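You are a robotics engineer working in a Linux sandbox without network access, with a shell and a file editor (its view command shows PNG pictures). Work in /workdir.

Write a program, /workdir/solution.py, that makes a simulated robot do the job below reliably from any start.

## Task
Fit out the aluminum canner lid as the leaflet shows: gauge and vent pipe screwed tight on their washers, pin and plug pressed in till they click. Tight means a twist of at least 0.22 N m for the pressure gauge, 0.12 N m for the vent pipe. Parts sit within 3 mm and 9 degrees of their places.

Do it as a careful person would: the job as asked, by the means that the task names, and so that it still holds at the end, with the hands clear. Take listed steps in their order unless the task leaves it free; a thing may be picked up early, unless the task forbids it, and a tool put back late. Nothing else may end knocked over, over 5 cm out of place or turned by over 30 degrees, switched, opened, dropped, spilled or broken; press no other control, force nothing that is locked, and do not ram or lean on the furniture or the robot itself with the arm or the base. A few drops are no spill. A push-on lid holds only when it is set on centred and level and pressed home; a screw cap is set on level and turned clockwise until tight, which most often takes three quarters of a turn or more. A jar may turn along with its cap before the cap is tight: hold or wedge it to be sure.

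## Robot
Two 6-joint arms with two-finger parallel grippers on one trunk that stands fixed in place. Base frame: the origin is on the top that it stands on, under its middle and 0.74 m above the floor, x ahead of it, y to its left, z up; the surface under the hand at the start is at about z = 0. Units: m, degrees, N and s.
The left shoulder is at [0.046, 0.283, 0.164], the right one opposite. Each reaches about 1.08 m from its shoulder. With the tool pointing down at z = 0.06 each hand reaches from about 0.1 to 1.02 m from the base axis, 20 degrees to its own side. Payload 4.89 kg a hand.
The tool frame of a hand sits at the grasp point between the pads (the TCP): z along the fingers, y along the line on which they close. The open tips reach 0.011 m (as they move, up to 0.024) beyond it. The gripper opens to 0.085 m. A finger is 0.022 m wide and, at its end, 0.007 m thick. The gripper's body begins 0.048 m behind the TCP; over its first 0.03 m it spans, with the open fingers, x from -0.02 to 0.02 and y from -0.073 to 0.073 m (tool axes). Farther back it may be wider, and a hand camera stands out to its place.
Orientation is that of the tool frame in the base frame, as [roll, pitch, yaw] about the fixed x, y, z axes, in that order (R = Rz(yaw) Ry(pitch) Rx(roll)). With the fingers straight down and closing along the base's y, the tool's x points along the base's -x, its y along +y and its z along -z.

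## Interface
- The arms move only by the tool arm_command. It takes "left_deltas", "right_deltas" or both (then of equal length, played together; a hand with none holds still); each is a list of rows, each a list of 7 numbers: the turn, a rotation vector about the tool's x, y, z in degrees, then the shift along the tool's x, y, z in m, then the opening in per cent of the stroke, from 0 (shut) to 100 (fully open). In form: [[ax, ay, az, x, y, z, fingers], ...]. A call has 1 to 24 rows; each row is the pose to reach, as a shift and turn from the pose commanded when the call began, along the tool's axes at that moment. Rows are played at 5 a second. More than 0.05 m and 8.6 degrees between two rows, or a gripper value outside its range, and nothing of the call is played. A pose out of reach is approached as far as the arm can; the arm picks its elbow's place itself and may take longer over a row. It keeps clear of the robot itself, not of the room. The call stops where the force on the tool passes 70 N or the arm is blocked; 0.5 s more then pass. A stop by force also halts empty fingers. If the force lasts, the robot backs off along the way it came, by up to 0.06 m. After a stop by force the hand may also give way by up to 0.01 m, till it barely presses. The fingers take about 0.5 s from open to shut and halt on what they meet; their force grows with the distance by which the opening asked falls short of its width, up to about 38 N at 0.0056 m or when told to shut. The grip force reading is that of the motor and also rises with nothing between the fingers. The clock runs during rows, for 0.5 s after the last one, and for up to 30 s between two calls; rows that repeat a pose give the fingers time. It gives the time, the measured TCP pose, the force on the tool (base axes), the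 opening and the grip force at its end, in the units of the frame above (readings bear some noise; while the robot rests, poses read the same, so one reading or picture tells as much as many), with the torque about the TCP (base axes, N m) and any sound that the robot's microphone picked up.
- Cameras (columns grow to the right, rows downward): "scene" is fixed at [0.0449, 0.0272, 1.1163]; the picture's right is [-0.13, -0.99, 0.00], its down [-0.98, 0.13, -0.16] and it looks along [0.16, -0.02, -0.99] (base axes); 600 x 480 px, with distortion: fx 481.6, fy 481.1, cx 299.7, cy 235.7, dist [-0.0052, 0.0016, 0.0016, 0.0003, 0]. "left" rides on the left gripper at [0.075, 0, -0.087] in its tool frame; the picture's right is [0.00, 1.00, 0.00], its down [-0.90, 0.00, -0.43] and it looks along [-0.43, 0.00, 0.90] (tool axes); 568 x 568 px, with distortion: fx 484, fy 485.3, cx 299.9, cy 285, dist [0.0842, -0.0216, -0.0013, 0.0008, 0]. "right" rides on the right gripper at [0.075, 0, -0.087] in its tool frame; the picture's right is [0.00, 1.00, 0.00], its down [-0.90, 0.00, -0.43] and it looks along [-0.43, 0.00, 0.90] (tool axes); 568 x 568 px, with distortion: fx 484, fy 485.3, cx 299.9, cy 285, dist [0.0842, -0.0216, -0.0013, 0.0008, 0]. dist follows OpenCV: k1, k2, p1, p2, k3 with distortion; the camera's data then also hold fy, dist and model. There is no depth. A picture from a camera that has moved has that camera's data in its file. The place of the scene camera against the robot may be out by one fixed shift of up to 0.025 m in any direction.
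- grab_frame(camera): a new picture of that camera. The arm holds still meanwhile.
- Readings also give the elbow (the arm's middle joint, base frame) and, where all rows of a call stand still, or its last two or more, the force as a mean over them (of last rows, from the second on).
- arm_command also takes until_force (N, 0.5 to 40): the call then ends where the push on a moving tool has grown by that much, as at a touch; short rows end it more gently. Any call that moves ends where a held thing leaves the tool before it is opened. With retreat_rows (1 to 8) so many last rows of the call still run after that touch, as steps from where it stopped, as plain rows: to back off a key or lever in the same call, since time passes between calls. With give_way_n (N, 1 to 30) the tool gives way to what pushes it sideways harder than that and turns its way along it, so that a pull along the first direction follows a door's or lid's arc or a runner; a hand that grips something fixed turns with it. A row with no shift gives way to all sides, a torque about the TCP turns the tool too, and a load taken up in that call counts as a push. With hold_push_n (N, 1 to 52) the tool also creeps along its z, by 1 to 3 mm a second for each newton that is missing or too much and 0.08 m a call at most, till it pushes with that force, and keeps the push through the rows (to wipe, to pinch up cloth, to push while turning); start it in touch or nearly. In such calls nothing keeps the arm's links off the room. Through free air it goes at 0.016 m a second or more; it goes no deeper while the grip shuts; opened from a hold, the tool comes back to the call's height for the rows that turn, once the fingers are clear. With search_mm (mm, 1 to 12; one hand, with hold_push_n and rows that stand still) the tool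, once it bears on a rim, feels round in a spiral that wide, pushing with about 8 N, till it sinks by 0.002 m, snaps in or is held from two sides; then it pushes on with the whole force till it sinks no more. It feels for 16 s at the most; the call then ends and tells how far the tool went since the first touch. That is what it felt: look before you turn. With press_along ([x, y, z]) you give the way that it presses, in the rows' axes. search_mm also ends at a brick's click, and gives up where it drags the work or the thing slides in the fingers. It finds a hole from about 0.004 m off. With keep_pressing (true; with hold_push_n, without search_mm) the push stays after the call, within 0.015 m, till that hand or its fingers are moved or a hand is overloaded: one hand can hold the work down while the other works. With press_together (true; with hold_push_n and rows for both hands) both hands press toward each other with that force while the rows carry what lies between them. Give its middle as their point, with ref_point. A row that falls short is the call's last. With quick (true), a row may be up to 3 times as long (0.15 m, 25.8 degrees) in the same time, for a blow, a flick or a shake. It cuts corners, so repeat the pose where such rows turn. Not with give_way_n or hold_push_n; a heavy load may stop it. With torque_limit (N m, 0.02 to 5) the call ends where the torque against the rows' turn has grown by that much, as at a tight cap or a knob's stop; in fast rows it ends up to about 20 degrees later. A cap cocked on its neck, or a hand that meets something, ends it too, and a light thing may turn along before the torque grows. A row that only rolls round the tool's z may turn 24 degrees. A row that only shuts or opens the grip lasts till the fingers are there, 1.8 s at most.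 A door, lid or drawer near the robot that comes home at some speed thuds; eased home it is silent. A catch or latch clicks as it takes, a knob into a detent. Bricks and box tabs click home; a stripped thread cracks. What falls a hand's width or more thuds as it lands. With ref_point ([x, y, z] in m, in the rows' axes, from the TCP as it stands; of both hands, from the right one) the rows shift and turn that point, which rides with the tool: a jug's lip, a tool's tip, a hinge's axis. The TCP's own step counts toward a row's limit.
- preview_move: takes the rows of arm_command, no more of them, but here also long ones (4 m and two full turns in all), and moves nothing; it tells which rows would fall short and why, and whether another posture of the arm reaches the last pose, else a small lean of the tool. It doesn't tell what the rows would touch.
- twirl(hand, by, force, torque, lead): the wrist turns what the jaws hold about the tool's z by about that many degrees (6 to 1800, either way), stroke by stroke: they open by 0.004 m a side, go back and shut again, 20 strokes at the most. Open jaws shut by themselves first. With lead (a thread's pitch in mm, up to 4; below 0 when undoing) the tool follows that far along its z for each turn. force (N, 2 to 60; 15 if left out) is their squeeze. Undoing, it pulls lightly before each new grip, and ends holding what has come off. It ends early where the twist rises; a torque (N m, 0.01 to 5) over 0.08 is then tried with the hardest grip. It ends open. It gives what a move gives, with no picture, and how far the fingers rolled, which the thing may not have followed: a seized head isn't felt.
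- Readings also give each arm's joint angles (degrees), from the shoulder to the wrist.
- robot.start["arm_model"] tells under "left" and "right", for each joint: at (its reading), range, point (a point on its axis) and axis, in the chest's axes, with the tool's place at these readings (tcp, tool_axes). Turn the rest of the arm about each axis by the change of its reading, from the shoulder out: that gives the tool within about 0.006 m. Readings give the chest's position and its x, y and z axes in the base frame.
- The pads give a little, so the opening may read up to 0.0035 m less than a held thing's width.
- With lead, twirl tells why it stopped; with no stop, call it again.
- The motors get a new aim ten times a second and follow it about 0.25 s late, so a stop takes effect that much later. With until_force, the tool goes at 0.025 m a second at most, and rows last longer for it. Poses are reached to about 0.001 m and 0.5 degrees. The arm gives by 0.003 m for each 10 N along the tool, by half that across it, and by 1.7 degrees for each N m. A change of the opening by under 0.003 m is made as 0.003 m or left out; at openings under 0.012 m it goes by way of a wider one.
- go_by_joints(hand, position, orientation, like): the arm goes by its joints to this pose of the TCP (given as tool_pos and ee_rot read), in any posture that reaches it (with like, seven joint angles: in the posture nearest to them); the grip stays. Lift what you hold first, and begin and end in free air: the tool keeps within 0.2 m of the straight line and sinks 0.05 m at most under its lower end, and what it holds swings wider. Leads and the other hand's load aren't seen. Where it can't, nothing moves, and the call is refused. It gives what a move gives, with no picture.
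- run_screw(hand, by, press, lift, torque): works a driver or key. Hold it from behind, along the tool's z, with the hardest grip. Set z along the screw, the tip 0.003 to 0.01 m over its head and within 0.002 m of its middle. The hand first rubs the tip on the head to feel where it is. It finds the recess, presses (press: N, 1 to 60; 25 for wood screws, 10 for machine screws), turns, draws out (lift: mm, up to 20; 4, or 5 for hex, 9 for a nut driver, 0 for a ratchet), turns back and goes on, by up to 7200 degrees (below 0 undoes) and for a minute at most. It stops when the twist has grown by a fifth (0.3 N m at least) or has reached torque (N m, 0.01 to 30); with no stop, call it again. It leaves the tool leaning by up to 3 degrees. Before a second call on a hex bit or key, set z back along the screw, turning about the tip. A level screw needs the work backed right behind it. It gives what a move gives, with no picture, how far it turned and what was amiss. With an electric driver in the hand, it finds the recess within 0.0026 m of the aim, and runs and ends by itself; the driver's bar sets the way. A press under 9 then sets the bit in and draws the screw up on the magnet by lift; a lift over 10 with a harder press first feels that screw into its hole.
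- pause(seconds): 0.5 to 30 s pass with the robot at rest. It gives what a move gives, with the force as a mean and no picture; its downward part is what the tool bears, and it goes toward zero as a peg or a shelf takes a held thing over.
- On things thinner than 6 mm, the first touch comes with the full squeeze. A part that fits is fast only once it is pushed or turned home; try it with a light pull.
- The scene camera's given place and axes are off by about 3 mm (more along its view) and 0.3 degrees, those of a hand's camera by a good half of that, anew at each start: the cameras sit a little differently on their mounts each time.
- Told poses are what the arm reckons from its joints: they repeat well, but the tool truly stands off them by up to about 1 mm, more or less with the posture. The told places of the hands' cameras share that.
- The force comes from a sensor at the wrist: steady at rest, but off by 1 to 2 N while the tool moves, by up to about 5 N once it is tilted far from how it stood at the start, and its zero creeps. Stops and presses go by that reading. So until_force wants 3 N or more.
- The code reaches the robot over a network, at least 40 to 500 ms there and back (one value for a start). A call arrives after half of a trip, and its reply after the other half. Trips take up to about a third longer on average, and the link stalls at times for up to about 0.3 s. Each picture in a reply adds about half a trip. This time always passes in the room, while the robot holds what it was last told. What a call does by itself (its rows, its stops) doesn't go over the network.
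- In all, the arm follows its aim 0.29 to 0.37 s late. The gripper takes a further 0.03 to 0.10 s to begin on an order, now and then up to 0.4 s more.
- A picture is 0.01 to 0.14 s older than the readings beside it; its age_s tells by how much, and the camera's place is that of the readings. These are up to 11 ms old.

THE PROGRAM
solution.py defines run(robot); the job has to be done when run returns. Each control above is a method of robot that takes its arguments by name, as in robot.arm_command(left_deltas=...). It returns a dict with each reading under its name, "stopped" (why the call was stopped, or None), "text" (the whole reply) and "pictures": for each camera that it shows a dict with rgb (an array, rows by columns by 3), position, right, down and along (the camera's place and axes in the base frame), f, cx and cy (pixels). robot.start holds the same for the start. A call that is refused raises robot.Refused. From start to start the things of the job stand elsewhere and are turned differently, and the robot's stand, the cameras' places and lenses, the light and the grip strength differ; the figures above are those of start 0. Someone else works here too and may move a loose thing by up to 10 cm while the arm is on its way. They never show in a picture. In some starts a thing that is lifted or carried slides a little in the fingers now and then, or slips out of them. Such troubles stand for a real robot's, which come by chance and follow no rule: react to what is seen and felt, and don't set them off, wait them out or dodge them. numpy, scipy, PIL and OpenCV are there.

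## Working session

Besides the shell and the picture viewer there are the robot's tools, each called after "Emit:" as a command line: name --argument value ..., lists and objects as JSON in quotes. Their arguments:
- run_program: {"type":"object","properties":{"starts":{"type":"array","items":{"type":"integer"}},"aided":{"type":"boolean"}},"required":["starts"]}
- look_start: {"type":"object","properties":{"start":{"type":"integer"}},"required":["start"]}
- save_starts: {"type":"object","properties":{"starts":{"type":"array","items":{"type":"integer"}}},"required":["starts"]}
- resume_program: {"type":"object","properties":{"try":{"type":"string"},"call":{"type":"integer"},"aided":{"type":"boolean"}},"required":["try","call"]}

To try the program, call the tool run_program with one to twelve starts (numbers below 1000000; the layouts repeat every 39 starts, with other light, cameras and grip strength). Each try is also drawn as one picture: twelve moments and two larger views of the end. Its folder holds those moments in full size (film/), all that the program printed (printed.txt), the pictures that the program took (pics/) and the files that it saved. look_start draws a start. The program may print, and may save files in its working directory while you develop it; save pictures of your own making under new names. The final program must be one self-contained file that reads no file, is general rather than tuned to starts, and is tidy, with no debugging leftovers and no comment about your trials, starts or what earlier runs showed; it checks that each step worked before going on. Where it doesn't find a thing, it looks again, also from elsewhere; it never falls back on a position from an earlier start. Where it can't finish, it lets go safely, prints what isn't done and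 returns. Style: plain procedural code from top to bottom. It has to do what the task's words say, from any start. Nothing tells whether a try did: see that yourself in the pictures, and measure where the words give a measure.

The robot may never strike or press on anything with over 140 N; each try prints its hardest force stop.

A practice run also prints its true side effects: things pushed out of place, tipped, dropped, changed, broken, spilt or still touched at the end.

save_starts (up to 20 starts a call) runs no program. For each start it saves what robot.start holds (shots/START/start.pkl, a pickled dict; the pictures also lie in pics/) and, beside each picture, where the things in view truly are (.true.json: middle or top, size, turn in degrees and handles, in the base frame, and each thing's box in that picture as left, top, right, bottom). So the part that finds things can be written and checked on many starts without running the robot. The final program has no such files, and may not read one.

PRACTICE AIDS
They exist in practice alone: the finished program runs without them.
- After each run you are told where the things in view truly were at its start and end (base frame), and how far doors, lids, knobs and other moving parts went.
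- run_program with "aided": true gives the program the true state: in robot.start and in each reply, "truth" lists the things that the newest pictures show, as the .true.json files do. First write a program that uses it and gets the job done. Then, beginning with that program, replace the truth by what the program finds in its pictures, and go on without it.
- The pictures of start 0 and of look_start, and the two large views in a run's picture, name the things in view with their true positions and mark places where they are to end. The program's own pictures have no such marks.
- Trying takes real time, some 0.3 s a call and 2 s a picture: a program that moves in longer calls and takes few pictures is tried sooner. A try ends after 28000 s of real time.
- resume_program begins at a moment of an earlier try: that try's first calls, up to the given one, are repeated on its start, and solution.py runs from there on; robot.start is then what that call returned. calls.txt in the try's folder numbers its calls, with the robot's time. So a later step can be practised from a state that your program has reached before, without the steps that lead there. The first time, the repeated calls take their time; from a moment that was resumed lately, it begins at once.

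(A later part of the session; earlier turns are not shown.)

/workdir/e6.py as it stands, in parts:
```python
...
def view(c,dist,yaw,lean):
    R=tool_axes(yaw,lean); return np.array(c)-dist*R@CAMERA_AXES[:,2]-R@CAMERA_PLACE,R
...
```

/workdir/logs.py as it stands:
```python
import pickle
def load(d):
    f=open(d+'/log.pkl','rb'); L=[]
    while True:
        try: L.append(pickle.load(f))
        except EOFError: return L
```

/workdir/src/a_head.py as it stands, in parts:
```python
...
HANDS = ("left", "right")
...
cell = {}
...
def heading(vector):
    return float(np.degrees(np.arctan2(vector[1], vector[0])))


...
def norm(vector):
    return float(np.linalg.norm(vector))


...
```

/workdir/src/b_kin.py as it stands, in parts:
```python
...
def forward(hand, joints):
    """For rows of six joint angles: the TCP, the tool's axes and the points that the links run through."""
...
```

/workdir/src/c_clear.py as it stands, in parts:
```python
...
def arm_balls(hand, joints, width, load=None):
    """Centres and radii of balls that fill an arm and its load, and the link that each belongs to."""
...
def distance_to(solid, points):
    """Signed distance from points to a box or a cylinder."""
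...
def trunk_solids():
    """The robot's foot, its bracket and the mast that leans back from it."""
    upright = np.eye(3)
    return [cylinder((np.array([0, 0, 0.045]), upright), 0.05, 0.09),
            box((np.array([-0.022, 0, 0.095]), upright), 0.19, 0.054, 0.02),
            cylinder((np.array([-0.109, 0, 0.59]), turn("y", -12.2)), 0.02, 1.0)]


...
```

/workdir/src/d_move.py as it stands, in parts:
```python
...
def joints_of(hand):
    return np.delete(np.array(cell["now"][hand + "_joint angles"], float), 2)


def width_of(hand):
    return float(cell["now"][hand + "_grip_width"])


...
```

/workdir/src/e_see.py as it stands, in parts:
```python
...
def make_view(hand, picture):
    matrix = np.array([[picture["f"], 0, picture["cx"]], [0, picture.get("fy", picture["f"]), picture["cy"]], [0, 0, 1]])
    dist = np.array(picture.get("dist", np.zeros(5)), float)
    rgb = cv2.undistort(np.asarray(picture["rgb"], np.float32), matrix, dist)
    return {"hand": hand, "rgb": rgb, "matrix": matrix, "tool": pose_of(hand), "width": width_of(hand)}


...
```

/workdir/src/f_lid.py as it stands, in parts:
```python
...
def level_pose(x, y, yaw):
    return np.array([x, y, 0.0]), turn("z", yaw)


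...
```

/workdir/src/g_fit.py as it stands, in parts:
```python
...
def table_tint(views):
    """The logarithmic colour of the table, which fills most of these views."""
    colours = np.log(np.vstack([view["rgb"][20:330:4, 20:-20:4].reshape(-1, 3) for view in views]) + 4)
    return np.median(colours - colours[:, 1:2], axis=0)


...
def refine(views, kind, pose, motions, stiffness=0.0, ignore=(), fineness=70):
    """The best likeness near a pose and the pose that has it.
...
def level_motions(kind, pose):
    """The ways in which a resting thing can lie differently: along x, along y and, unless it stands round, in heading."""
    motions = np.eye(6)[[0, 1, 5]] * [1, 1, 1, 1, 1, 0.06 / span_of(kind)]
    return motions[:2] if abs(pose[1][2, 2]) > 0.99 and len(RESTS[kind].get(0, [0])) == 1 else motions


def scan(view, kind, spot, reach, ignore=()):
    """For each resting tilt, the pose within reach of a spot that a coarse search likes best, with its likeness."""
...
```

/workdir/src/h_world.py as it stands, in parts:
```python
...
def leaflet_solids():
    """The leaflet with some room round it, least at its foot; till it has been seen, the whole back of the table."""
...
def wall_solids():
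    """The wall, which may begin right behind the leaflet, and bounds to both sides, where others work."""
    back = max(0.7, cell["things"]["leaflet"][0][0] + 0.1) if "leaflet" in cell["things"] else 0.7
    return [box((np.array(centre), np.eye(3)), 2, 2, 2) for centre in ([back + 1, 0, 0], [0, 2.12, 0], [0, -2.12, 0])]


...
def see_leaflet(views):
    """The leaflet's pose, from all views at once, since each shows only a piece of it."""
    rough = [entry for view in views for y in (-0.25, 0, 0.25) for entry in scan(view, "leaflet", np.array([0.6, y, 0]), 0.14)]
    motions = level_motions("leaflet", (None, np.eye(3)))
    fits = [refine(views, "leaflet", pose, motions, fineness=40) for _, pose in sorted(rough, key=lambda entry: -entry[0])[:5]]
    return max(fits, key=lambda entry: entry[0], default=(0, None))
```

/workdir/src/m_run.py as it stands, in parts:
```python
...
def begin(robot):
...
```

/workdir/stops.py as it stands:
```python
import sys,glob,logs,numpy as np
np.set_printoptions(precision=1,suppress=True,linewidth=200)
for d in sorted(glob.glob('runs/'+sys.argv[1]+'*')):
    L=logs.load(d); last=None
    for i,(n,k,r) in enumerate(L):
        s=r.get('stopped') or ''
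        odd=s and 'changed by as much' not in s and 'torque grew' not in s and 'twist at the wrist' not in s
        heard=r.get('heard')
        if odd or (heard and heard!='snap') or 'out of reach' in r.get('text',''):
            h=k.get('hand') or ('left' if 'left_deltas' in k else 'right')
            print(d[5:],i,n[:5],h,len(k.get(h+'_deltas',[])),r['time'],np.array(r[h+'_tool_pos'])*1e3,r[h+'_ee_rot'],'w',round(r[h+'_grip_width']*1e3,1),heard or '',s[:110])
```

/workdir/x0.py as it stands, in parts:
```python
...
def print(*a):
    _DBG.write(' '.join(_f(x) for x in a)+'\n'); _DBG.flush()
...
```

Emit:
run_program --starts '[0,4,14,19,20,21,24,25]' --aided true

```text
start 0: the program ran to its end; ended at 602 s after 235 calls; force stops 0; side effects: none; picture: runs/033_start0/film.png
truly, at the start (base frame, m): aluminum lid middle [0.312, -0.088, 0.016], turned -80.0 degrees; red washer middle [0.33, -0.343, 0.028], turned -99.0 degrees; blue washer middle [0.278, -0.335, 0.028], turned -99.0 degrees; weight regulator middle [0.25, -0.435, 0.024], turned -168.0 degrees; weight ring middle [0.117, 0.142, 0.005], turned -11.0 degrees; weight ring middle [0.369, 0.325, 0.005], turned -53.0 degrees; pressure gauge middle [0.212, 0.384, 0.012], turned -151.0 degrees; vent pipe middle [0.033, 0.17, 0.009], turned -10.0 degrees; lock pin middle [0.433, 0.206, 0.009], turned 133.0 degrees; safety plug middle [0.246, -0.526, 0.01], turned 140.0 degrees; leaflet middle [0.598, -0.065, 0.133], turned -91.0 degrees; fitting block middle [0.29, 0.15, 0.009], turned -90.0 degrees; washer block middle [0.278, -0.335, 0.013], turned -99.0 degrees
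truly, at the end (base frame, m): aluminum lid middle [0.312, -0.088, 0.016], turned -80.0 degrees; red washer middle [0.33, -0.343, 0.028], turned -99.0 degrees; blue washer middle [0.278, -0.335, 0.028], turned -99.0 degrees; weight regulator middle [0.213, -0.281, 0.013], turned -116.0 degrees; weight ring middle [0.354, -0.098, 0.037], turned -45.0 degrees; weight ring middle [0.337, -0.006, 0.035], turned -91.0 degrees; pressure gauge middle [0.235, 0.036, 0.029], turned -125.0 degrees; vent pipe middle [0.033, 0.17, 0.009], turned -10.0 degrees; lock pin middle [0.433, 0.206, 0.009], turned 133.0 degrees; safety plug middle [0.246, -0.526, 0.01], turned 140.0 degrees; fitting block middle [0.289, 0.15, 0.009], turned -90.0 degrees

start 4: the program ran to its end; ended at 452 s after 186 calls; force stops 0; side effects: none; picture: runs/033_start4/film.png
truly, at the start (base frame, m): aluminum lid middle [0.324, 0.029, 0.016], turned 83.0 degrees; red washer middle [0.415, -0.234, 0.028], turned -94.0 degrees; blue washer middle [0.363, -0.23, 0.028], turned -94.0 degrees; weight ring middle [0.074, 0.293, 0.005], turned 156.0 degrees; pressure gauge middle [0.497, 0.287, 0.012], turned 128.0 degrees; vent pipe middle [0.318, 0.371, 0.009], turned -75.0 degrees; lock pin middle [0.143, 0.251, 0.009], turned 69.0 degrees; safety plug middle [0.224, -0.184, 0.01], turned 26.0 degrees; leaflet middle [0.685, 0.102, 0.133], turned -86.0 degrees; fitting block middle [0.34, 0.3, 0.009], turned -90.0 degrees; washer block middle [0.363, -0.23, 0.013], turned -94.0 degrees
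truly, at the end (base frame, m): aluminum lid middle [0.324, 0.029, 0.016], turned 83.0 degrees; red washer middle [0.415, -0.234, 0.028], turned -94.0 degrees; blue washer middle [0.363, -0.23, 0.028], turned -94.0 degrees; weight regulator middle [0.326, 0.011, 0.044], turned -13.0 degrees; weight ring middle [0.343, 0.095, 0.035], turned -30.0 degrees; weight ring middle [0.353, 0.041, 0.036], turned 123.0 degrees; pressure gauge middle [0.329, 0.3, 0.048], turned -90.0 degrees; vent pipe middle [0.318, 0.371, 0.009], turned -75.0 degrees; lock pin middle [0.143, 0.251, 0.009], turned 69.0 degrees; safety plug middle [0.224, -0.184, 0.01], turned 26.0 degrees; fitting block middle [0.34, 0.3, 0.009], turned -90.0 degrees

start 14: the program ran to its end; ended at 442 s after 176 calls; force stops 0; side effects: none; picture: runs/033_start14/film.png
truly, at the start (base frame, m): aluminum lid middle [0.356, -0.046, 0.016], turned -81.0 degrees; red washer middle [0.403, -0.34, 0.028], turned -105.0 degrees; blue washer middle [0.353, -0.326, 0.028], turned -105.0 degrees; weight regulator middle [0.159, -0.135, 0.024], turned -99.0 degrees; weight ring middle [0.343, 0.342, 0.005], turned 49.0 degrees; weight ring middle [0.294, 0.414, 0.005], turned 73.0 degrees; pressure gauge middle [0.462, 0.187, 0.041], turned -111.0 degrees; vent pipe middle [0.19, 0.37, 0.009], turned -134.0 degrees; lock pin middle [0.248, 0.317, 0.009], turned 86.0 degrees; safety plug middle [0.16, -0.324, 0.01], turned 29.0 degrees; leaflet middle [0.64, -0.136, 0.133], turned -89.0 degrees; washer block middle [0.353, -0.326, 0.013], turned -105.0 degrees
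truly, at the end (base frame, m): aluminum lid middle [0.356, -0.046, 0.016], turned -81.0 degrees; red washer middle [0.403, -0.34, 0.028], turned -105.0 degrees; blue washer middle [0.353, -0.326, 0.028], turned -105.0 degrees; weight regulator middle [0.311, -0.099, 0.054], turned -73.0 degrees; weight ring middle [0.265, -0.022, 0.035], turned 51.0 degrees; weight ring middle [0.413, -0.012, 0.036], turned 63.0 degrees; pressure gauge middle [0.598, 0.082, 0.022], turned 151.0 degrees; vent pipe middle [0.19, 0.37, 0.009], turned -134.0 degrees; lock pin middle [0.248, 0.317, 0.009], turned 86.0 degrees; safety plug middle [0.16, -0.324, 0.01], turned 29.0 degrees; fitting block middle [0.29, 0.2, 0.009], turned -90.0 degrees

start 19: the program ran to its end; ended at 477 s after 189 calls; force stops 0; side effects: none; picture: runs/033_start19/film.png
truly, at the start (base frame, m): aluminum lid middle [0.36, -0.072, 0.016], turned -93.0 degrees; red washer middle [0.461, -0.307, 0.028], turned -73.0 degrees; blue washer middle [0.411, -0.322, 0.028], turned -73.0 degrees; weight regulator middle [0.145, -0.092, 0.024], turned -62.0 degrees; weight ring middle [0.182, 0.194, 0.005], turned -63.0 degrees; weight ring middle [0.357, 0.318, 0.005], turned -81.0 degrees; pressure gauge middle [0.137, 0.088, 0.012], turned -20.0 degrees; vent pipe middle [0.282, 0.283, 0.009], turned 147.0 degrees; lock pin middle [0.413, 0.355, 0.009], turned 77.0 degrees; safety plug middle [0.116, -0.148, 0.01], turned 78.0 degrees; leaflet middle [0.701, 0.022, 0.133], turned -86.0 degrees; washer block middle [0.411, -0.322, 0.013], turned -73.0 degrees; fitting block middle [0.34, 0.2, 0.009], turned -90.0 degrees
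truly, at the end (base frame, m): aluminum lid middle [0.36, -0.072, 0.016], turned -93.0 degrees; red washer middle [0.461, -0.307, 0.028], turned -73.0 degrees; blue washer middle [0.411, -0.322, 0.028], turned -73.0 degrees; weight regulator middle [0.338, -0.007, 0.043], turned -66.0 degrees; weight ring middle [0.456, -0.19, 0.011], turned -83.0 degrees; weight ring middle [0.453, -0.107, 0.035], turned -90.0 degrees; pressure gauge middle [0.386, 0.041, 0.04], turned -170.0 degrees; vent pipe middle [0.282, 0.283, 0.009], turned 147.0 degrees; lock pin middle [0.413, 0.355, 0.009], turned 77.0 degrees; safety plug middle [0.116, -0.148, 0.01], turned 78.0 degrees; fitting block middle [0.34, 0.2, 0.009], turned -90.0 degrees

start 20: the program ran to its end; ended at 471 s after 171 calls; force stops 0; side effects: none; picture: runs/033_start20/film.png
truly, at the start (base frame, m): aluminum lid middle [0.291, -0.119, 0.016], turned -176.0 degrees; red washer middle [0.315, -0.339, 0.028], turned -72.0 degrees; blue washer middle [0.265, -0.355, 0.028], turned -72.0 degrees; weight regulator middle [0.301, -0.473, 0.024], turned -119.0 degrees; weight ring middle [0.441, 0.267, 0.005], turned -133.0 degrees; weight ring middle [0.489, 0.085, 0.005], turned -40.0 degrees; pressure gauge middle [0.203, 0.248, 0.012], turned -55.0 degrees; vent pipe middle [0.367, 0.28, 0.009], turned -38.0 degrees; lock pin middle [0.209, 0.351, 0.009], turned -177.0 degrees; safety plug middle [0.202, -0.466, 0.01], turned -24.0 degrees; leaflet middle [0.598, -0.196, 0.133], turned -89.0 degrees
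truly, at the end (base frame, m):

start 21: the program ran to its end; ended at 443 s after 186 calls; force stops 0; side effects: none; picture: runs/033_start21/film.png
truly, at the start (base frame, m): aluminum lid middle [0.376, -0.154, 0.016], turned -94.0 degrees; red washer middle [0.471, -0.397, 0.028], turned -96.0 degrees; blue washer middle [0.419, -0.392, 0.028], turned -96.0 degrees; weight regulator middle [0.384, -0.479, 0.024], turned -62.0 degrees; weight ring middle [0.076, -0.069, 0.005], turned -131.0 degrees; weight ring middle [0.429, 0.234, 0.005], turned -109.0 degrees; pressure gauge middle [0.326, 0.189, 0.012], turned -178.0 degrees; vent pipe middle [0.171, 0.04, 0.009], turned 55.0 degrees; lock pin middle [0.176, 0.169, 0.009], turned -178.0 degrees; safety plug middle [0.16, -0.177, 0.01], turned 159.0 degrees; leaflet middle [0.676, -0.203, 0.133], turned -86.0 degrees; washer block middle [0.419, -0.392, 0.013], turned -96.0 degrees; fitting block middle [0.34, 0.1, 0.009], turned -90.0 degrees
truly, at the end (base frame, m): aluminum lid middle [0.376, -0.154, 0.016], turned -94.0 degrees; red washer middle [0.471, -0.397, 0.028], turned -96.0 degrees; blue washer middle [0.419, -0.392, 0.028], turned -96.0 degrees; weight regulator middle [0.388, -0.532, 0.024], turned -63.0 degrees; weight ring middle [0.406, -0.06, 0.035], turned 41.0 degrees; weight ring middle [0.429, -0.224, 0.035], turned -157.0 degrees; pressure gauge middle [0.263, 0.072, 0.027], turned -140.0 degrees; safety plug middle [0.16, -0.177, 0.01], turned 159.0 degrees; fitting block middle [0.338, 0.106, 0.009], turned -92.0 degrees

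start 24: the program ran to its end; ended at 509 s after 199 calls; force stops 0; side effects: none; picture: runs/033_start24/film.png
truly, at the start (base frame, m): aluminum lid middle [0.304, -0.041, 0.016], turned -168.0 degrees; red washer middle [0.434, -0.311, 0.028], turned -101.0 degrees; blue washer middle [0.383, -0.301, 0.028], turned -101.0 degrees; weight regulator middle [0.249, -0.366, 0.024], turned -63.0 degrees; weight ring middle [0.111, 0.176, 0.005], turned 138.0 degrees; weight ring middle [0.193, 0.256, 0.005], turned 101.0 degrees; pressure gauge middle [0.215, 0.338, 0.012], turned 92.0 degrees; vent pipe middle [0.559, 0.165, 0.009], turned 167.0 degrees; safety plug middle [0.27, -0.447, 0.01], turned 30.0 degrees; leaflet middle [0.648, -0.163, 0.133], turned -102.0 degrees; fitting block middle [0.34, 0.2, 0.009], turned -90.0 degrees; washer block middle [0.383, -0.301, 0.013], turned -101.0 degrees
truly, at the end (base frame, m): aluminum lid middle [0.304, -0.041, 0.016], turned -168.0 degrees; red washer middle [0.434, -0.311, 0.028], turned -101.0 degrees; blue washer middle [0.383, -0.301, 0.028], turned -101.0 degrees; weight regulator middle [0.23, -0.04, 0.054], turned -88.0 degrees; weight ring middle [0.326, -0.122, 0.035], turned 119.0 degrees; weight ring middle [0.386, -0.09, 0.035], turned 61.0 degrees; pressure gauge middle [0.266, 0.005, 0.043], turned 136.0 degrees; vent pipe middle [0.559, 0.165, 0.009], turned 167.0 degrees; lock pin middle [0.255, 0.261, 0.009], turned 162.0 degrees; safety plug middle [0.27, -0.447, 0.01], turned 30.0 degrees; fitting block middle [0.34, 0.2, 0.009], turned -90.0 degrees

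start 25: the program crashed; ended at 58 s after 24 calls; force stops 0; side effects: none; picture: runs/033_start25/film.png
truly, at the start (base frame, m): aluminum lid middle [0.439, -0.156, 0.016], turned 91.0 degrees; red washer middle [0.441, -0.435, 0.028], turned -97.0 degrees; blue washer middle [0.389, -0.429, 0.028], turned -97.0 degrees; weight regulator middle [0.421, -0.573, 0.024], turned -111.0 degrees; weight ring middle [0.431, 0.225, 0.005], turned -80.0 degrees; weight ring middle [0.118, 0.031, 0.005], turned 135.0 degrees; pressure gauge middle [0.14, 0.226, 0.012], turned 170.0 degrees; vent pipe middle [0.473, 0.067, 0.009], turned 127.0 degrees; lock pin middle [0.36, 0.265, 0.009], turned -150.0 degrees; safety plug middle [0.18, -0.271, 0.01], turned -85.0 degrees; leaflet middle [0.706, -0.14, 0.133], turned -89.0 degrees; washer block middle [0.389, -0.429, 0.013], turned -97.0 degrees; fitting block middle [0.34, 0.1, 0.009], turned -90.0 degrees
truly, at the end (base frame, m): aluminum lid middle [0.439, -0.156, 0.016], turned 91.0 degrees; red washer middle [0.441, -0.435, 0.028], turned -97.0 degrees; weight regulator middle [0.421, -0.573, 0.024], turned -111.0 degrees; weight ring middle [0.431, 0.225, 0.005], turned -80.0 degrees; weight ring middle [0.118, 0.031, 0.005], turned 135.0 degrees; pressure gauge middle [0.14, 0.226, 0.012], turned 170.0 degrees; vent pipe middle [0.473, 0.067, 0.009], turned 127.0 degrees; lock pin middle [0.36, 0.265, 0.009], turned -150.0 degrees; safety plug middle [0.18, -0.271, 0.01], turned -85.0 degrees; fitting block middle [0.34, 0.1, 0.009], turned -90.0 degrees
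  return _methods._mean(a, axis=axis, dtype=dtype,
  ret = ret.dtype.type(ret / rcount)
Traceback (most recent call last):
  File "solution.py", line 1872, in run
    robot=dev_start(robot); begin(robot); get_ready(); dev_step('ready')
                                          ~~~~~~~~~^^
  File "solution.py", line 1755, in get_ready
    calibrate(hand)
    ~~~~~~~~~^^^^^^
  File "solution.py", line 559, in calibrate
    raise Setback(f"the {hand} camera could not be measured")
<run_path>.Setback: the right camera could not be measured
```

```bash
cd /workdir && for s in 25 20 21; do echo "## $s"; grep -E "mount|Setback|Skipped|DROP|->" runs/033_start$s/dbg.txt | cut -c1-170; done; for s in 0 4 14 19 24; do echo "## $s"; grep -E "Setback|Skipped|roll|insert" runs/033_start$s/dbg.txt | cut -c1-100;  grep -A2 DROP runs/033_start$s/dbg.txt | grep -e '->' | uniq | sed "s/.*'name': //; s/'size'.*'yaw'/yaw/" | cut -c1-130; done; python3 stops.py 033 | cut -c1-200; cat > t30.py <<'E'
import logs,cv2,numpy as np
L=logs.load('runs/033_start25')
ims=[cv2.resize(np.array(r['pictures'][k['camera']]['rgb'])[...,::-1],(300,300)) for n,k,r in L if n=='grab_frame']
ims+=[0*ims[0]]*(-len(ims)%4); cv2.imwrite('v/a.png',np.vstack([np.hstack(ims[i:i+4]) for i in range(0,len(ims),4)]))
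E
python3 t30.py
```

```text
## 25
mount right 0 [0.0 0.0 0.0 0.0 0.0 0.0 437.3 -154.9 90.7] nan
## 20
mount right 32 [-0.0 -0.0 1.2 -0.2 0.1 0.0 291.2 -118.8 -176.2] 0.2
mount left 32 [-1.2 -0.8 0.9 -0.3 0.1 -0.0 291.5 -118.0 -176.0] 0.19
Setback gauge the right arm did not get there: stopped in row 10 (right hand): the arm was blocked (upper arm on something outside); the commanded pose is now the measure
DROP ring 1 [325.0 -128.9 100.7] [291.5 -118.0 0.0]
  -> {'name': 'weight ring', 'centre': [0.326, -0.13, 0.035], 'size': [0.04, 0.04, 0.01], 'yaw': -80.0, 'tilt': 0, 'foot_top_z': [0.03, 0.04]}
  -> {'name': 'weight ring', 'centre': [0.326, -0.13, 0.035], 'size': [0.04, 0.04, 0.01], 'yaw': -80.0, 'tilt': 0, 'foot_top_z': [0.03, 0.04]}
DROP ring 2 [278.3 -10.4 108.6] [291.5 -118.0 0.0]
  -> None
DROP regulator [392.2 -87.0 122.7] [291.5 -118.0 0.0]
  -> None
## 21
mount right 32 [0.3 -1.0 1.7 -0.2 -0.1 -0.1 375.6 -154.4 -93.6] 0.17
mount left 32 [0.6 -0.9 1.9 -0.0 -0.0 -0.0 375.6 -153.9 -93.6] 0.26
DROP gauge [378.9 -47.9 82.0] [375.6 -153.9 0.0]
  -> {'name': 'pressure gauge', 'centre': [0.263, 0.072, 0.027], 'size': [0.055, 0.023, 0.081], 'yaw': -140.0, 'tilt': 110, 'foot_top_z': [-0.007, 0.061]}
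  -> {'name': 'pressure gauge', 'centre': [0.263, 0.072, 0.027], 'size': [0.055, 0.023, 0.081], 'yaw': -140.0, 'tilt': 110, 'foot_top_z': [-0.007, 0.061]}
DROP ring 1 [427.7 -224.7 110.4] [375.6 -153.9 0.0]
  -> {'name': 'weight ring', 'centre': [0.429, -0.224, 0.035], 'size': [0.04, 0.04, 0.01], 'yaw': -157.0, 'tilt': 0, 'foot_top_z': [0.03, 0.04]}
  -> {'name': 'weight ring', 'centre': [0.429, -0.224, 0.035], 'size': [0.04, 0.04, 0.01], 'yaw': -157.0, 'tilt': 0, 'foot_top_z': [0.03, 0.04]}
DROP ring 2 [408.0 -60.4 102.5] [375.6 -153.9 0.0]
  -> {'name': 'weight ring', 'centre': [0.406, -0.06, 0.035], 'size': [0.04, 0.04, 0.01], 'yaw': 41.0, 'tilt': 0, 'foot_top_z': [0.03, 0.04]}
  -> {'name': 'weight ring', 'centre': [0.406, -0.06, 0.035], 'size': [0.04, 0.04, 0.01], 'yaw': 41.0, 'tilt': 0, 'foot_top_z': [0.03, 0.04]}
Setback regulator the regulator is no longer where it was
## 0
  roll 0.5 [-1.9 -0.3 0.0]
  insert 0 0 short 2.5 |#103 p [291.5 149.7 68.7] F [-0.4 -0.4 -0.5] Tz -0.07 w 54.7  
'pressure gauge', 'centre': [0.235, 0.036, 0.029], yaw: -125.0, 'tilt': 115, 'foot_top_z': [-0.006, 0.065]}
'weight ring', 'centre': [0.337, -0.006, 0.035], yaw: -91.0, 'tilt': 0, 'foot_top_z': [0.03, 0.04]}
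'weight ring', 'centre': [0.354, -0.098, 0.037], yaw: -45.0, 'tilt': 5, 'foot_top_z': [0.029, 0.044]}
'weight regulator', 'centre': [0.213, -0.281, 0.013], yaw: -116.0, 'tilt': 104, 'foot_top_z': [-0.019, 0.045]}
## 4
  roll 0.0 [0.0 0.0 0.0]
  insert 0 0 short 1.5 |#83 p [341.4 300.5 67.7] F [1.5 1.9 3.4] Tz 0.19 w 55.1  
Setback gauge the gauge has slipped out of the fingers
'weight ring', 'centre': [0.353, 0.041, 0.036], yaw: 123.0, 'tilt': 4, 'foot_top_z': [0.03, 0.043]}
'weight ring', 'centre': [0.343, 0.095, 0.035], yaw: -30.0, 'tilt': 0, 'foot_top_z': [0.03, 0.04]}
'weight regulator', 'centre': [0.326, 0.011, 0.044], yaw: -13.0, 'tilt': 105, 'foot_top_z': [0.015, 0.072]}
## 14
'pressure gauge', 'centre': [0.598, 0.082, 0.022], yaw: 151.0, 'tilt': 74, 'foot_top_z': [-0.016, 0.06]}
'weight ring', 'centre': [0.265, -0.022, 0.035], yaw: 51.0, 'tilt': 0, 'foot_top_z': [0.03, 0.04]}
'weight ring', 'centre': [0.413, -0.012, 0.036], yaw: 63.0, 'tilt': 3, 'foot_top_z': [0.03, 0.042]}
'weight regulator', 'centre': [0.311, -0.099, 0.054], yaw: -73.0, 'tilt': 0, 'foot_top_z': [0.03, 0.077]}
## 19
  roll 0.0 [0.0 0.0 0.0]
  insert 0 0 short 1.5 |#82 p [339.8 194.7 61.0] F [-3.3 1.4 5.6] Tz -0.09 w 53.1  
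'pressure gauge', 'centre': [0.385, 0.04, 0.041], yaw: -172.0, 'tilt': 97, 'foot_top_z': [0.023, 0.059]}
'weight ring', 'centre': [0.453, -0.107, 0.035], yaw: -90.0, 'tilt': 0, 'foot_top_z': [0.03, 0.04]}
'weight regulator', 'centre': [0.338, -0.007, 0.043], yaw: -66.0, 'tilt': 103, 'foot_top_z': [0.017, 0.068]}
## 24
  roll 0.67 [-6.0 -0.8 0.0]
  insert 0 0 short 2.5 |#87 p [381.0 191.7 68.7] F [0.7 -2.1 0.7] Tz 0.35 w 54.9  
'pressure gauge', 'centre': [0.266, 0.004, 0.043], yaw: 136.0, 'tilt': 89, 'foot_top_z': [0.029, 0.057]}
'weight ring', 'centre': [0.326, -0.122, 0.035], yaw: 119.0, 'tilt': 0, 'foot_top_z': [0.03, 0.04]}
'weight ring', 'centre': [0.386, -0.09, 0.035], yaw: 61.0, 'tilt': 0, 'foot_top_z': [0.03, 0.04]}
'weight regulator', 'centre': [0.23, -0.04, 0.054], yaw: -88.0, 'tilt': 0, 'foot_top_z': [0.03, 0.077]}
033_start14 99 arm_c right 2 243.0 [267.8  -9.8 145.5] [-179.9, -18.6, -104.9] w 85.2 thud 
033_start14 147 arm_c left 2 380.2 [311.1 -98.5 156.5] [-179.7, 0.7, 150.1] w 85.2 thud 
033_start20 95 arm_c right 24 263.1 [ 282.4 -529.6  200. ] [-172.8, 5.7, 20.5] w 85.1  stopped in row 10 (right hand): the arm was blocked (upper arm on something outside); the commanded pose is no
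033_start21 86 arm_c right 8 212.7 [381.9  92.7  79. ] [-179.1, 60.4, -133.8] w 54.7  stopped in row 8 (right hand): the arm was blocked (forearm on something outside); the commanded pose is now t
033_start24 129 arm_c right 2 343.3 [ 334.7 -107.5  143.2] [-179.8, -20.0, -119.8] w 85.2 thud 
033_start4 101 arm_c right 7 254.3 [330.  299.4 128. ] [-179.7, 0.0, -90.1] w 14.0  stopped in row 6 (right hand): the held thing left the tool; the commanded pose is now the measured one
033_start4 155 arm_c left 7 379.0 [ 103.1 -306.8   47.5] [180.0, 29.9, 75.1] w 19.5  
```

View /workdir/v/a.png

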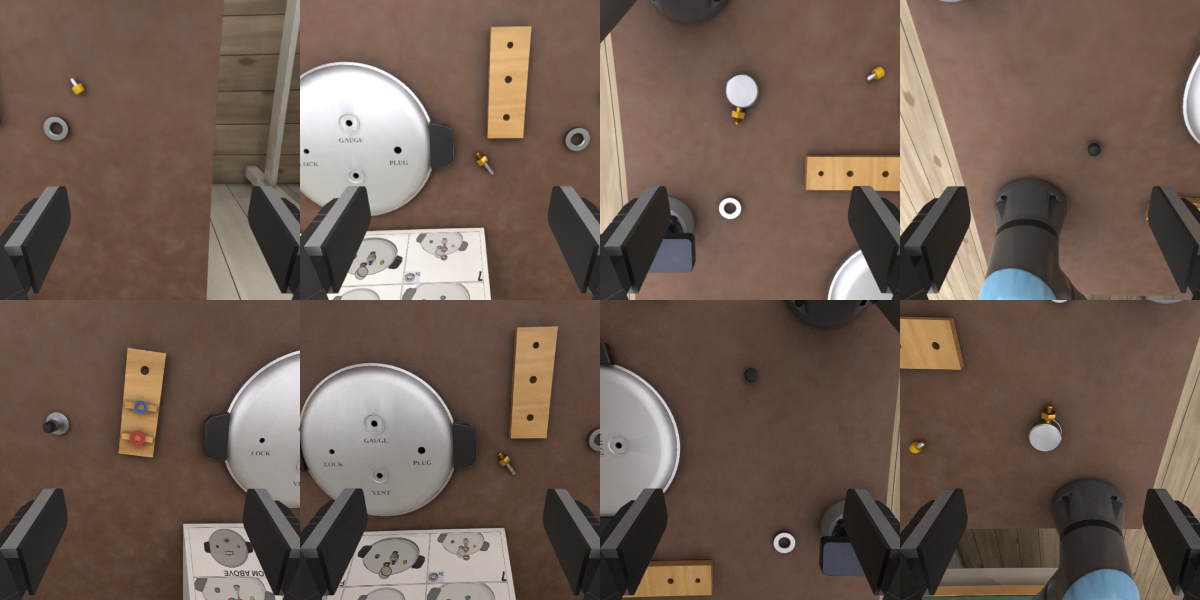

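```bash
cd /workdir && cat > t30.py <<'E'
import off,numpy as np,cv2,logs,pickle,glob
G=off.load(); globals().update({k:v for k,v in G.items() if not k.startswith('__')})
L=logs.load('runs/033_start25')
class R: start=L[0][2]
begin(R); V=[]
for n,k,r in L:
    if n=='grab_frame': V.append(make_view(k['camera'],r['pictures'][k['camera']]))
    else: cell['now']=r
cell["tint"] = {hand: table_tint([view for view in V if view["hand"] == hand]) for hand in HANDS}
s,p=see_leaflet(V); print(s,p[0],heading(p[1][:,0]))
t=level_pose(0.7105,-0.14,1); print(refine(V,'leaflet',t,level_motions('leaflet',t),fineness=40)[0])
for v in V: print([(round(s,2),(p[0][:2]*1e3).round().tolist(),round(heading(p[1][:,0]))) for y in (-0.25,0,0.25) for s,p in scan(v,'leaflet',np.array([0.6,y,0]),0.14)])
for run,i in (('033_start20',95),('033_start21',86)):
    L=logs.load('runs/'+run); st=sorted(glob.glob(f'runs/{run}/state_*'),key=lambda f:int(f.split('_')[-1][:-4]))[0]
    cell.update(pickle.load(open(st,'rb'))); cell['now']=L[i][2]; h='right'
    print(run,'leaflet',cell['things']['leaflet'][0],heading(cell['things']['leaflet'][1][:,0]),'from',L[i-1][2].get('right_joint angles'),'at',joints_of(h),L[i][2]['right_ft_force'])
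    c,rad,l=arm_balls(h,joints_of(h),width_of(h)); c=c[0]
    for a in range(2,9): print('  link',a,[int((distance_to(s,c[l==a])-rad[l==a]).min()*1e3) for s in leaflet_solids()+wall_solids()+trunk_solids()],(c[l==a][[0,-1]]*1e3).round().tolist())
E
python3 t30.py
```

```text
0.19057948303552652 [ 0.44 -0.22 -0.  ] 17.949089349725277
0.17083829435217757
[(0.08, [571.0, -108.0], 0), (0.19, [581.0, 5.0], -30), (0.14, [676.0, 121.0], 12)]
[(0.48, [713.0, -144.0], 0), (0.49, [713.0, -142.0], 0), (0.25, [776.0, 78.0], -30)]
[(0.14, [510.0, -185.0], 30), (0.23, [510.0, 23.0], -30), (0.21, [536.0, 168.0], 6)]
[(0.2, [510.0, -291.0], 30), (0.17, [510.0, -83.0], -30), (0.05, [510.0, 78.0], -30)]
[(0.31, [747.0, -174.0], -12), (0.33, [713.0, -142.0], 0), (0.0, [581.0, 351.0], 30)]
[(0.52, [713.0, -144.0], 0), (0.53, [713.0, -124.0], 0), (0.23, [657.0, 127.0], 18)]
[(0.38, [510.0, -255.0], 30), (0.23, [513.0, -95.0], -24), (0.15, [528.0, 114.0], -30)]
[(0.06, [513.0, -84.0], 24), (0.15, [517.0, 101.0], 12), (0.22, [515.0, 231.0], -18)]
033_start20 leaflet [ 0.6 -0.2 -0. ] 1.6081531004416423 from None at [-54.8 -33.  132.9  91.4  93.6 105.3] [0.4, -0.2, -0.2]
  link 2 [305, 310, 467, 1211, 727, 262, 253, 124] [[178.0, -337.0, 164.0], [45.0, -147.0, 520.0]]
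  link 3 [602, 593, 588, 1199, 821, 374, 364, 112] [[45.0, -147.0, 520.0], [-73.0, -231.0, 520.0]]
  link 4 [522, 511, 506, 1304, 527, 425, 416, 165] [[-73.0, -231.0, 520.0], [149.0, -547.0, 453.0]]
  link 5 [411, 402, 387, 1533, 517, 550, 536, 497] [[149.0, -547.0, 453.0], [259.0, -469.0, 453.0]]
  link 6 [377, 366, 332, 1535, 515, 552, 538, 499] [[259.0, -469.0, 453.0], [316.0, -550.0, 438.0]]
  link 7 [331, 319, 343, 1616, 526, 569, 557, 576] [[316.0, -550.0, 438.0], [299.0, -540.0, 320.0]]
  link 8 [266, 255, 308, 1583, 515, 510, 499, 529] [[292.0, -535.0, 266.0], [309.0, -577.0, 285.0]]
033_start21 leaflet [ 0.68 -0.2  -0.  ] 3.9539950097672296 from [45.0, 39.0, 0.0, 131.8, 231.0, 89.8, -0.5] at [ 45.1  38.3 131.9 230.6  89.9  -0.6] [3.0, -1.8, -1.7]
  link 2 [565, 562, 581, 1195, 746, 214, 226, 164] [[-43.0, -318.0, 164.0], [143.0, -131.0, 498.0]]
  link 3 [493, 484, 466, 1183, 818, 364, 344, 174] [[143.0, -131.0, 498.0], [246.0, -234.0, 498.0]]
  link 4 [256, 267, 441, 1260, 840, 252, 225, 284] [[246.0, -234.0, 498.0], [293.0, -186.0, 111.0]]
  link 5 [246, 257, 431, 1155, 877, 113, 85, 145] [[293.0, -186.0, 111.0], [198.0, -92.0, 111.0]]
  link 6 [329, 333, 493, 1122, 974, 115, 87, 147] [[198.0, -92.0, 111.0], [233.0, -57.0, 198.0]]
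  link 7 [247, 250, 431, 1059, 1020, 175, 144, 194] [[233.0, -57.0, 198.0], [307.0, 17.0, 139.0]]
  link 8 [172, 179, 361, 989, 1103, 223, 202, 261] [[340.0, 51.0, 112.0], [295.0, 65.0, 124.0]]
```

```bash
cd /workdir && ls runs/033_start21/film | head -20; sed -n 1,40p runs/033_start21/dbg.txt | cut -c1-200 | grep -A12 "peek" | head -30; python3 - <<'E'
import logs,numpy as np
L=logs.load('/workdir/runs/033_start21')
for i in range(80,92):
    n,k,r=L[i]
    if n!='grab_frame': print(i,r['time'],r['right_tool_pos'],r['right_joint angles'],r['right_ft_force'],(r['stopped'] or '')[:90],r.get('heard'))
L=logs.load('/workdir/runs/033_start20')
for i in range(91,99):
    n,k,r=L[i]
    if n!='grab_frame': print(i,r['time'],r['right_tool_pos'],r['right_joint angles'],r['left_joint angles'],(r['stopped'] or '')[:90],r.get('heard'))
E
```

```text
00_0s.png
01_32s.png
02_51s.png
03_80s.png
04_101s.png
05_136s.png
06_162s.png
07_204s.png
08_245s.png
09_311s.png
10_367s.png
11_443s.png
  peek [0.0 0.0 30.0] 0
     inhand peek (tool) [1.6 -0.2 1.3] tilt 1 0 z [35.0 117.0]
  hole [1.3 1.1 0.0]
  roll 0.69 [-2.6 0.7 0.0]
     touch 16.0 push [-0.1 0.2 -0.2] moved 1.4
     touch 19.8 push [0.0 0.0 -0.1] moved 1.2
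     touch 6.0 push [0.5 -0.3 2.0] moved 0.0
  insert 0 0 short 2.1 |#90 p [381.2 92.5 65.3] F [3.0 -1.6 -0.3] Tz 0.35 w 54.7  {'the right forearm leant on something, up to 21 N': '', 'hardest press of base, trunk or arm so far': '77 N'}
     inhand  (tool) [1.3 0.5 1.0] tilt 1 0 z [7.0 89.0]
  inspect gauge 0.78 0.82 [390.3 102.3 47.5] [0.0 -0.6 1.8] 0 1.4
      true-belief [-0.3 -0.3 0.5] tilt 0 0 yaw 135.0 130
  face -1.0 0.128 -0.6
  pick gauge right 0.94 [1.3 -2.8 0.0] lean 0 open 0.035 worth 3.92
      true-belief [-1.6 2.5 0.5] tilt 0 0 yaw 135.0 135
80 204.4 [0.382, 0.0918, 0.0983] [45.0, 34.3, 0.0, 132.3, 226.5, 90.0, 0.2] [3.1, -1.6, -1.9]  None
82 206.1 [0.3814, 0.0925, 0.0941] [45.5, 35.4, 0.0, 132.1, 227.6, 90.9, -0.5] [3.0, -1.9, -1.4]  None
83 207.0 [0.3818, 0.0926, 0.0811] [45.5, 37.7, 0.0, 131.8, 229.7, 90.9, -0.5] [3.1, -1.9, -1.6]  None
84 208.7 [0.3816, 0.0925, 0.0752] [45.5, 38.7, 0.0, 131.7, 230.6, 90.9, -0.5] [3.0, -1.8, -1.7] stopped in row 6 (right hand): the force on the tool changed by as much as was asked; the  None
85 209.8 [0.3818, 0.0925, 0.0738] [45.0, 39.0, 0.0, 131.8, 231.0, 89.8, -0.5] [3.0, -1.7, -1.8]  None
86 212.7 [0.3819, 0.0927, 0.079] [45.1, 38.3, 0.0, 131.9, 230.6, 89.9, -0.6] [3.0, -1.8, -1.7] stopped in row 8 (right hand): the arm was blocked (forearm on something outside); the com None
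87 213.8 [0.3818, 0.093, 0.0778] [45.5, 38.1, 0.0, 131.7, 229.6, 90.9, -0.5] [3.1, -1.9, -1.7]  None
88 216.2 [0.3813, 0.0925, 0.0652] [45.5, 40.3, 0.0, 131.4, 231.7, 90.9, -0.5] [3.0, -1.4, -0.4] stopped in row 9 (right hand): the force on the tool changed by as much as was asked; the  None
89 217.3 [0.3812, 0.0924, 0.0652] [45.4, 40.4, 0.0, 131.5, 232.0, 90.7, -0.2] [3.6, -2.2, 0.4]  None
90 218.5 [0.3812, 0.0925, 0.0653] [45.4, 40.3, 0.0, 131.5, 231.8, 90.6, -0.1] [3.0, -1.6, -0.3]  None
91 219.8 [0.3812, 0.0924, 0.0652] [45.4, 40.3, 0.0, 131.5, 231.8, 90.6, -0.1] [3.2, -1.7, -0.4]  None
91 253.5 [0.2242, -0.3249, 0.1274] [15.7, -31.1, 0.0, 144.8, 100.2, 111.0, 123.2] [-155.1, 0.0, 0.0, 100.1, 99.9, 89.9, -60.2]  None
93 258.8 [0.2402, -0.3734, 0.1498] [-23.1, -43.3, 0.0, 143.3, 89.1, 94.9, 157.2] [-155.1, 0.0, 0.0, 100.1, 99.9, 89.9, -60.2]  None
95 263.1 [0.2824, -0.5296, 0.2] [-54.8, -33.0, 0.0, 132.9, 91.4, 93.6, 105.3] [-155.1, 0.0, 0.0, 100.1, 99.9, 89.9, -60.2] stopped in row 10 (right hand): the arm was blocked (upper arm on something outside); the  None
96 269.2 [0.5036, 0.0972, 0.1748] [38.0, 27.5, 0.0, 80.9, 108.3, 89.9, 173.0] [-155.1, 0.0, 0.0, 100.1, 99.9, 89.9, -60.2]  None
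97 270.9 [0.4967, 0.0917, 0.0979] [38.0, 30.6, 0.0, 88.3, 118.9, 89.9, 172.9] [-155.1, 0.0, 0.0, 100.1, 99.9, 89.9, -60.2]  None
```

View /workdir/runs/033_start20/film.png

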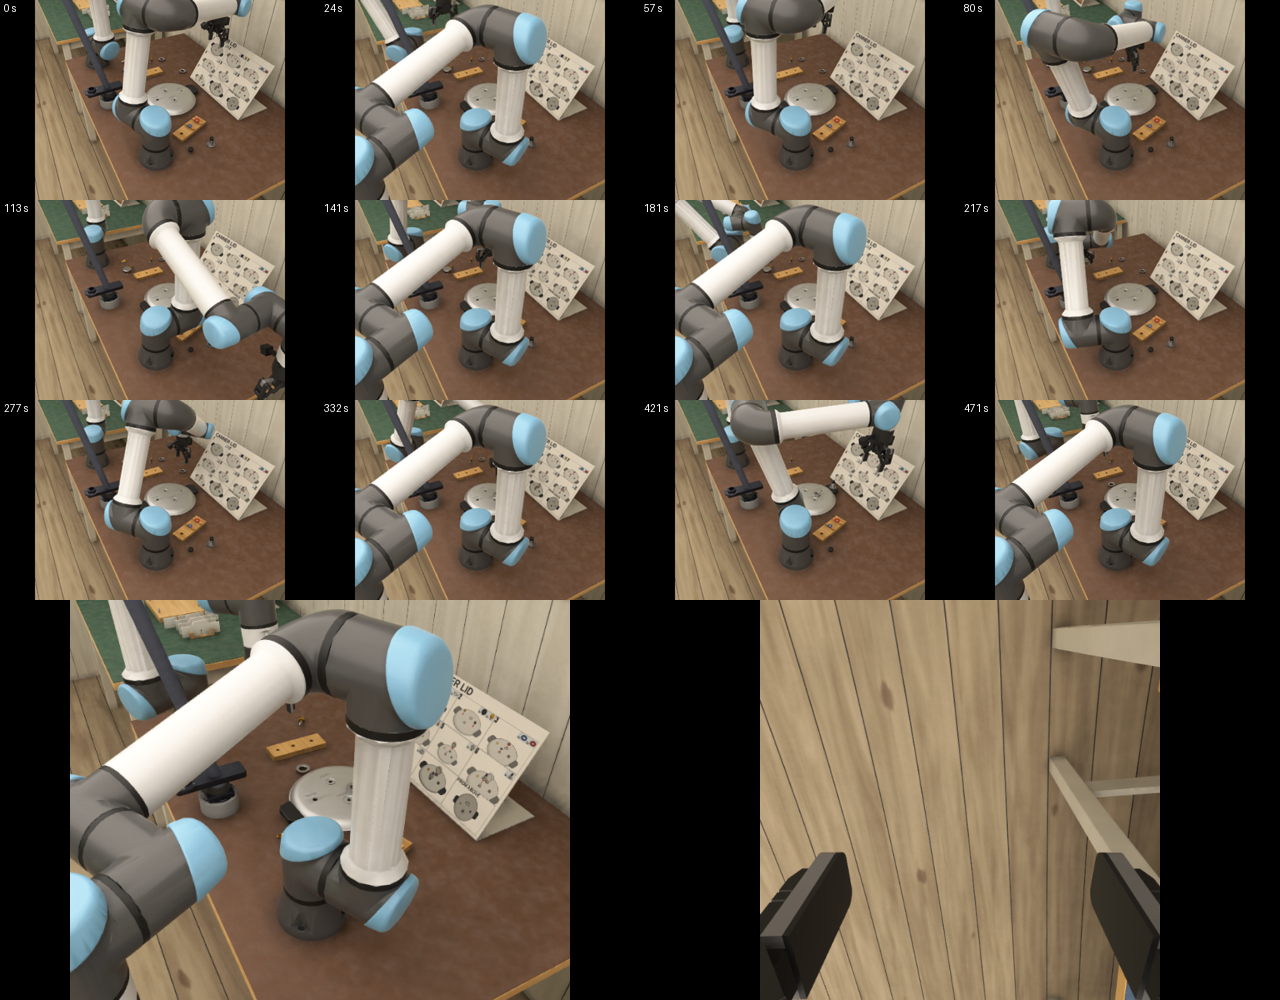

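```bash
cd /workdir && sed -n 1,40p runs/033_start20/dbg.txt | cut -c1-170 | grep -E "hole|insert|inspect|face|Setback" | head; python3 - <<'E'
import cv2,numpy as np,glob
a=cv2.imread('/workdir/runs/033_start21/film/07_204s.png'); print(a.shape)
b=cv2.imread(glob.glob('/workdir/runs/033_start20/film/11_*')[0])
cv2.imwrite('/workdir/v/a.png',cv2.resize(np.hstack([a,b]),None,fx=1500/(2*a.shape[1]),fy=1500/(2*a.shape[1]),interpolation=cv2.INTER_CUBIC))
E
for d in runs/0[23]*_*; do grep -l -E "leant on|hardest press" $d/dbg.txt 2>/dev/null; done
```

```text
  inspect gauge 0.88 0.89 [202.4 246.8 11.7] [-0.1 0.5 -1.1] 90 0.0
  hole [0.2 -2.0 0.0]
  insert 0 0 short 1.0 |#86 p [224.8 -372.3 62.3] F [1.1 -2.2 0.2] Tz -0.27 w 54.7  
  inspect gauge 0.9 0.93 [210.3 -374.2 47.5] [0.8 1.2 2.0] 0 4.1
  face -1.0 0.0 -0.61
Setback gauge the right arm did not get there: stopped in row 10 (right hand): the arm was blocked (upper arm on something outside); the commanded pose is now the measure
  inspect ring 1 0.91 0.91 [488.7 84.5 5.0] [0.1 -0.1 -0.5] 0 0.0
  inspect ring 2 0.89 0.89 [440.1 267.0 5.0] [0.1 -0.0 0.1] 0 0.0
(400, 640, 3)
runs/031_start16/dbg.txt
runs/033_start20/dbg.txt
runs/033_start21/dbg.txt
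```

View /workdir/v/a.png

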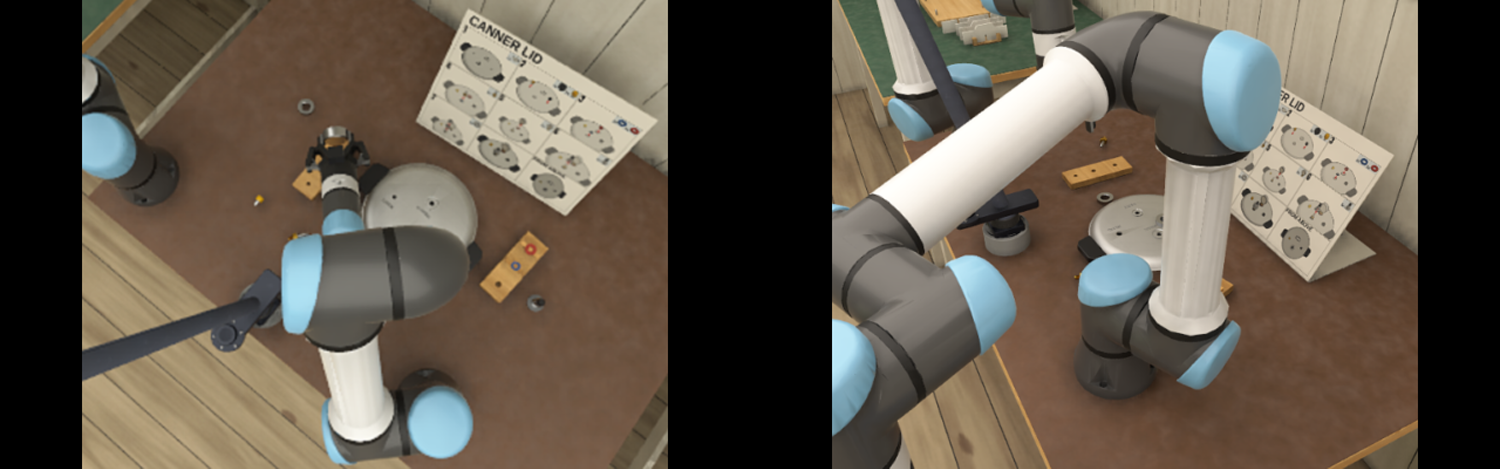

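```bash
cd /workdir && cat > t30.py <<'E'
import off,numpy as np,cv2,logs,glob,re,pickle
G=off.load(); globals().update({k:v for k,v in G.items() if not k.startswith('__')})
for run,ii in (('033_start21',range(83,94)),('033_start20',range(94,97))):
    L=logs.load('runs/'+run)
    for i in ii: print(run,i,[l for l in L[i][2]['text'].split('\n') if re.search('leant|hardest|touch',l)])
cell['base'],P=pickle.load(open('postures.pkl','rb')); DB=pickle.load(open('db.pkl','rb')); out=[]
for d,i,h,q,w,p,bad in P:
    pts=forward(h,q)[2][0]; lid=[t for t in DB[int(d.split('start')[1])] if t['name']=='aluminum lid']
    for k in (5,6,7):
        r=norm((pts[k]-lid[0]['centre'])[:2]) if lid else 1
        out.append((round((pts[k][2]-0.03*(r<0.13))*1e3),k,d,i,'r',round(r*1e3),q.round()))
for k in (5,6,7):
    seen=set()
    for o in sorted([o for o in out if o[1]==k],key=lambda o:o[0]):
        if o[2] not in seen and len(seen)<5: seen.add(o[2]); print(*o)
E
python3 t30.py | cut -c1-250
```

```text
033_start21 83 []
033_start21 84 []
033_start21 85 []
033_start21 86 ['the right forearm leant on something, up to 78 N', 'hardest press of base, trunk or arm so far: 77 N']
033_start21 87 ['hardest press of base, trunk or arm so far: 77 N']
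033_start21 88 ['the right forearm leant on something, up to 50 N', 'hardest press of base, trunk or arm so far: 77 N']
033_start21 89 ['the right forearm leant on something, up to 19 N', 'hardest press of base, trunk or arm so far: 77 N']
033_start21 90 ['the right forearm leant on something, up to 21 N', 'hardest press of base, trunk or arm so far: 77 N']
033_start21 91 ['hardest press of base, trunk or arm so far: 77 N']
033_start21 92 ['hardest press of base, trunk or arm so far: 77 N']
033_start21 93 ['hardest press of base, trunk or arm so far: 77 N']
033_start20 94 []
033_start20 95 ['the right upper arm leant on something, up to 73 N', 'hardest press of base, trunk or arm so far: 70 N']
033_start20 96 ['the right upper arm leant on something, up to 67 N', 'hardest press of base, trunk or arm so far: 70 N']
80 5 031_start11 287 r 127 [ 53.  41. 122. 223.  84.  -4.]
104 5 032_start15 206 r 79 [  59.   46.  100.  195.  101. -171.]
113 5 032_start5 76 r 239 [ 51.  62.  68. 173.  61. 153.]
114 5 032_start16 284 r 46 [ 63.  42. 108. 200.  93.   2.]
115 5 026_start1 31 r 56 [ 60.  42. 107. 189.  84. 173.]
110 6 031_start11 252 r 215 [ 53.  41. 124. 224.  84.  -4.]
113 6 032_start5 76 r 200 [ 51.  62.  68. 173.  61. 153.]
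117 6 031_start5 323 r 98 [ 57.  41. 108. 199.  99.   8.]
122 6 032_start16 276 r 126 [  61.   48.   92.  175.  111. -153.]
134 6 032_start15 206 r 176 [  59.   46.  100.  195.  101. -171.]
76 7 031_start8 155 r 299 [44. 56. 69. 43. 79.  2.]
77 7 031_start13 146 r 313 [ 13.  34. 117.  78.  28.  15.]
85 7 029_start7 126 r 290 [ 41.  55.  70.  46. 118.  -5.]
85 7 031_start16 156 r 322 [-14.  22. 141.  90.  36.  13.]
85 7 031_start32 152 r 306 [ 38.  52.  77.  50. 120.  -5.]
```

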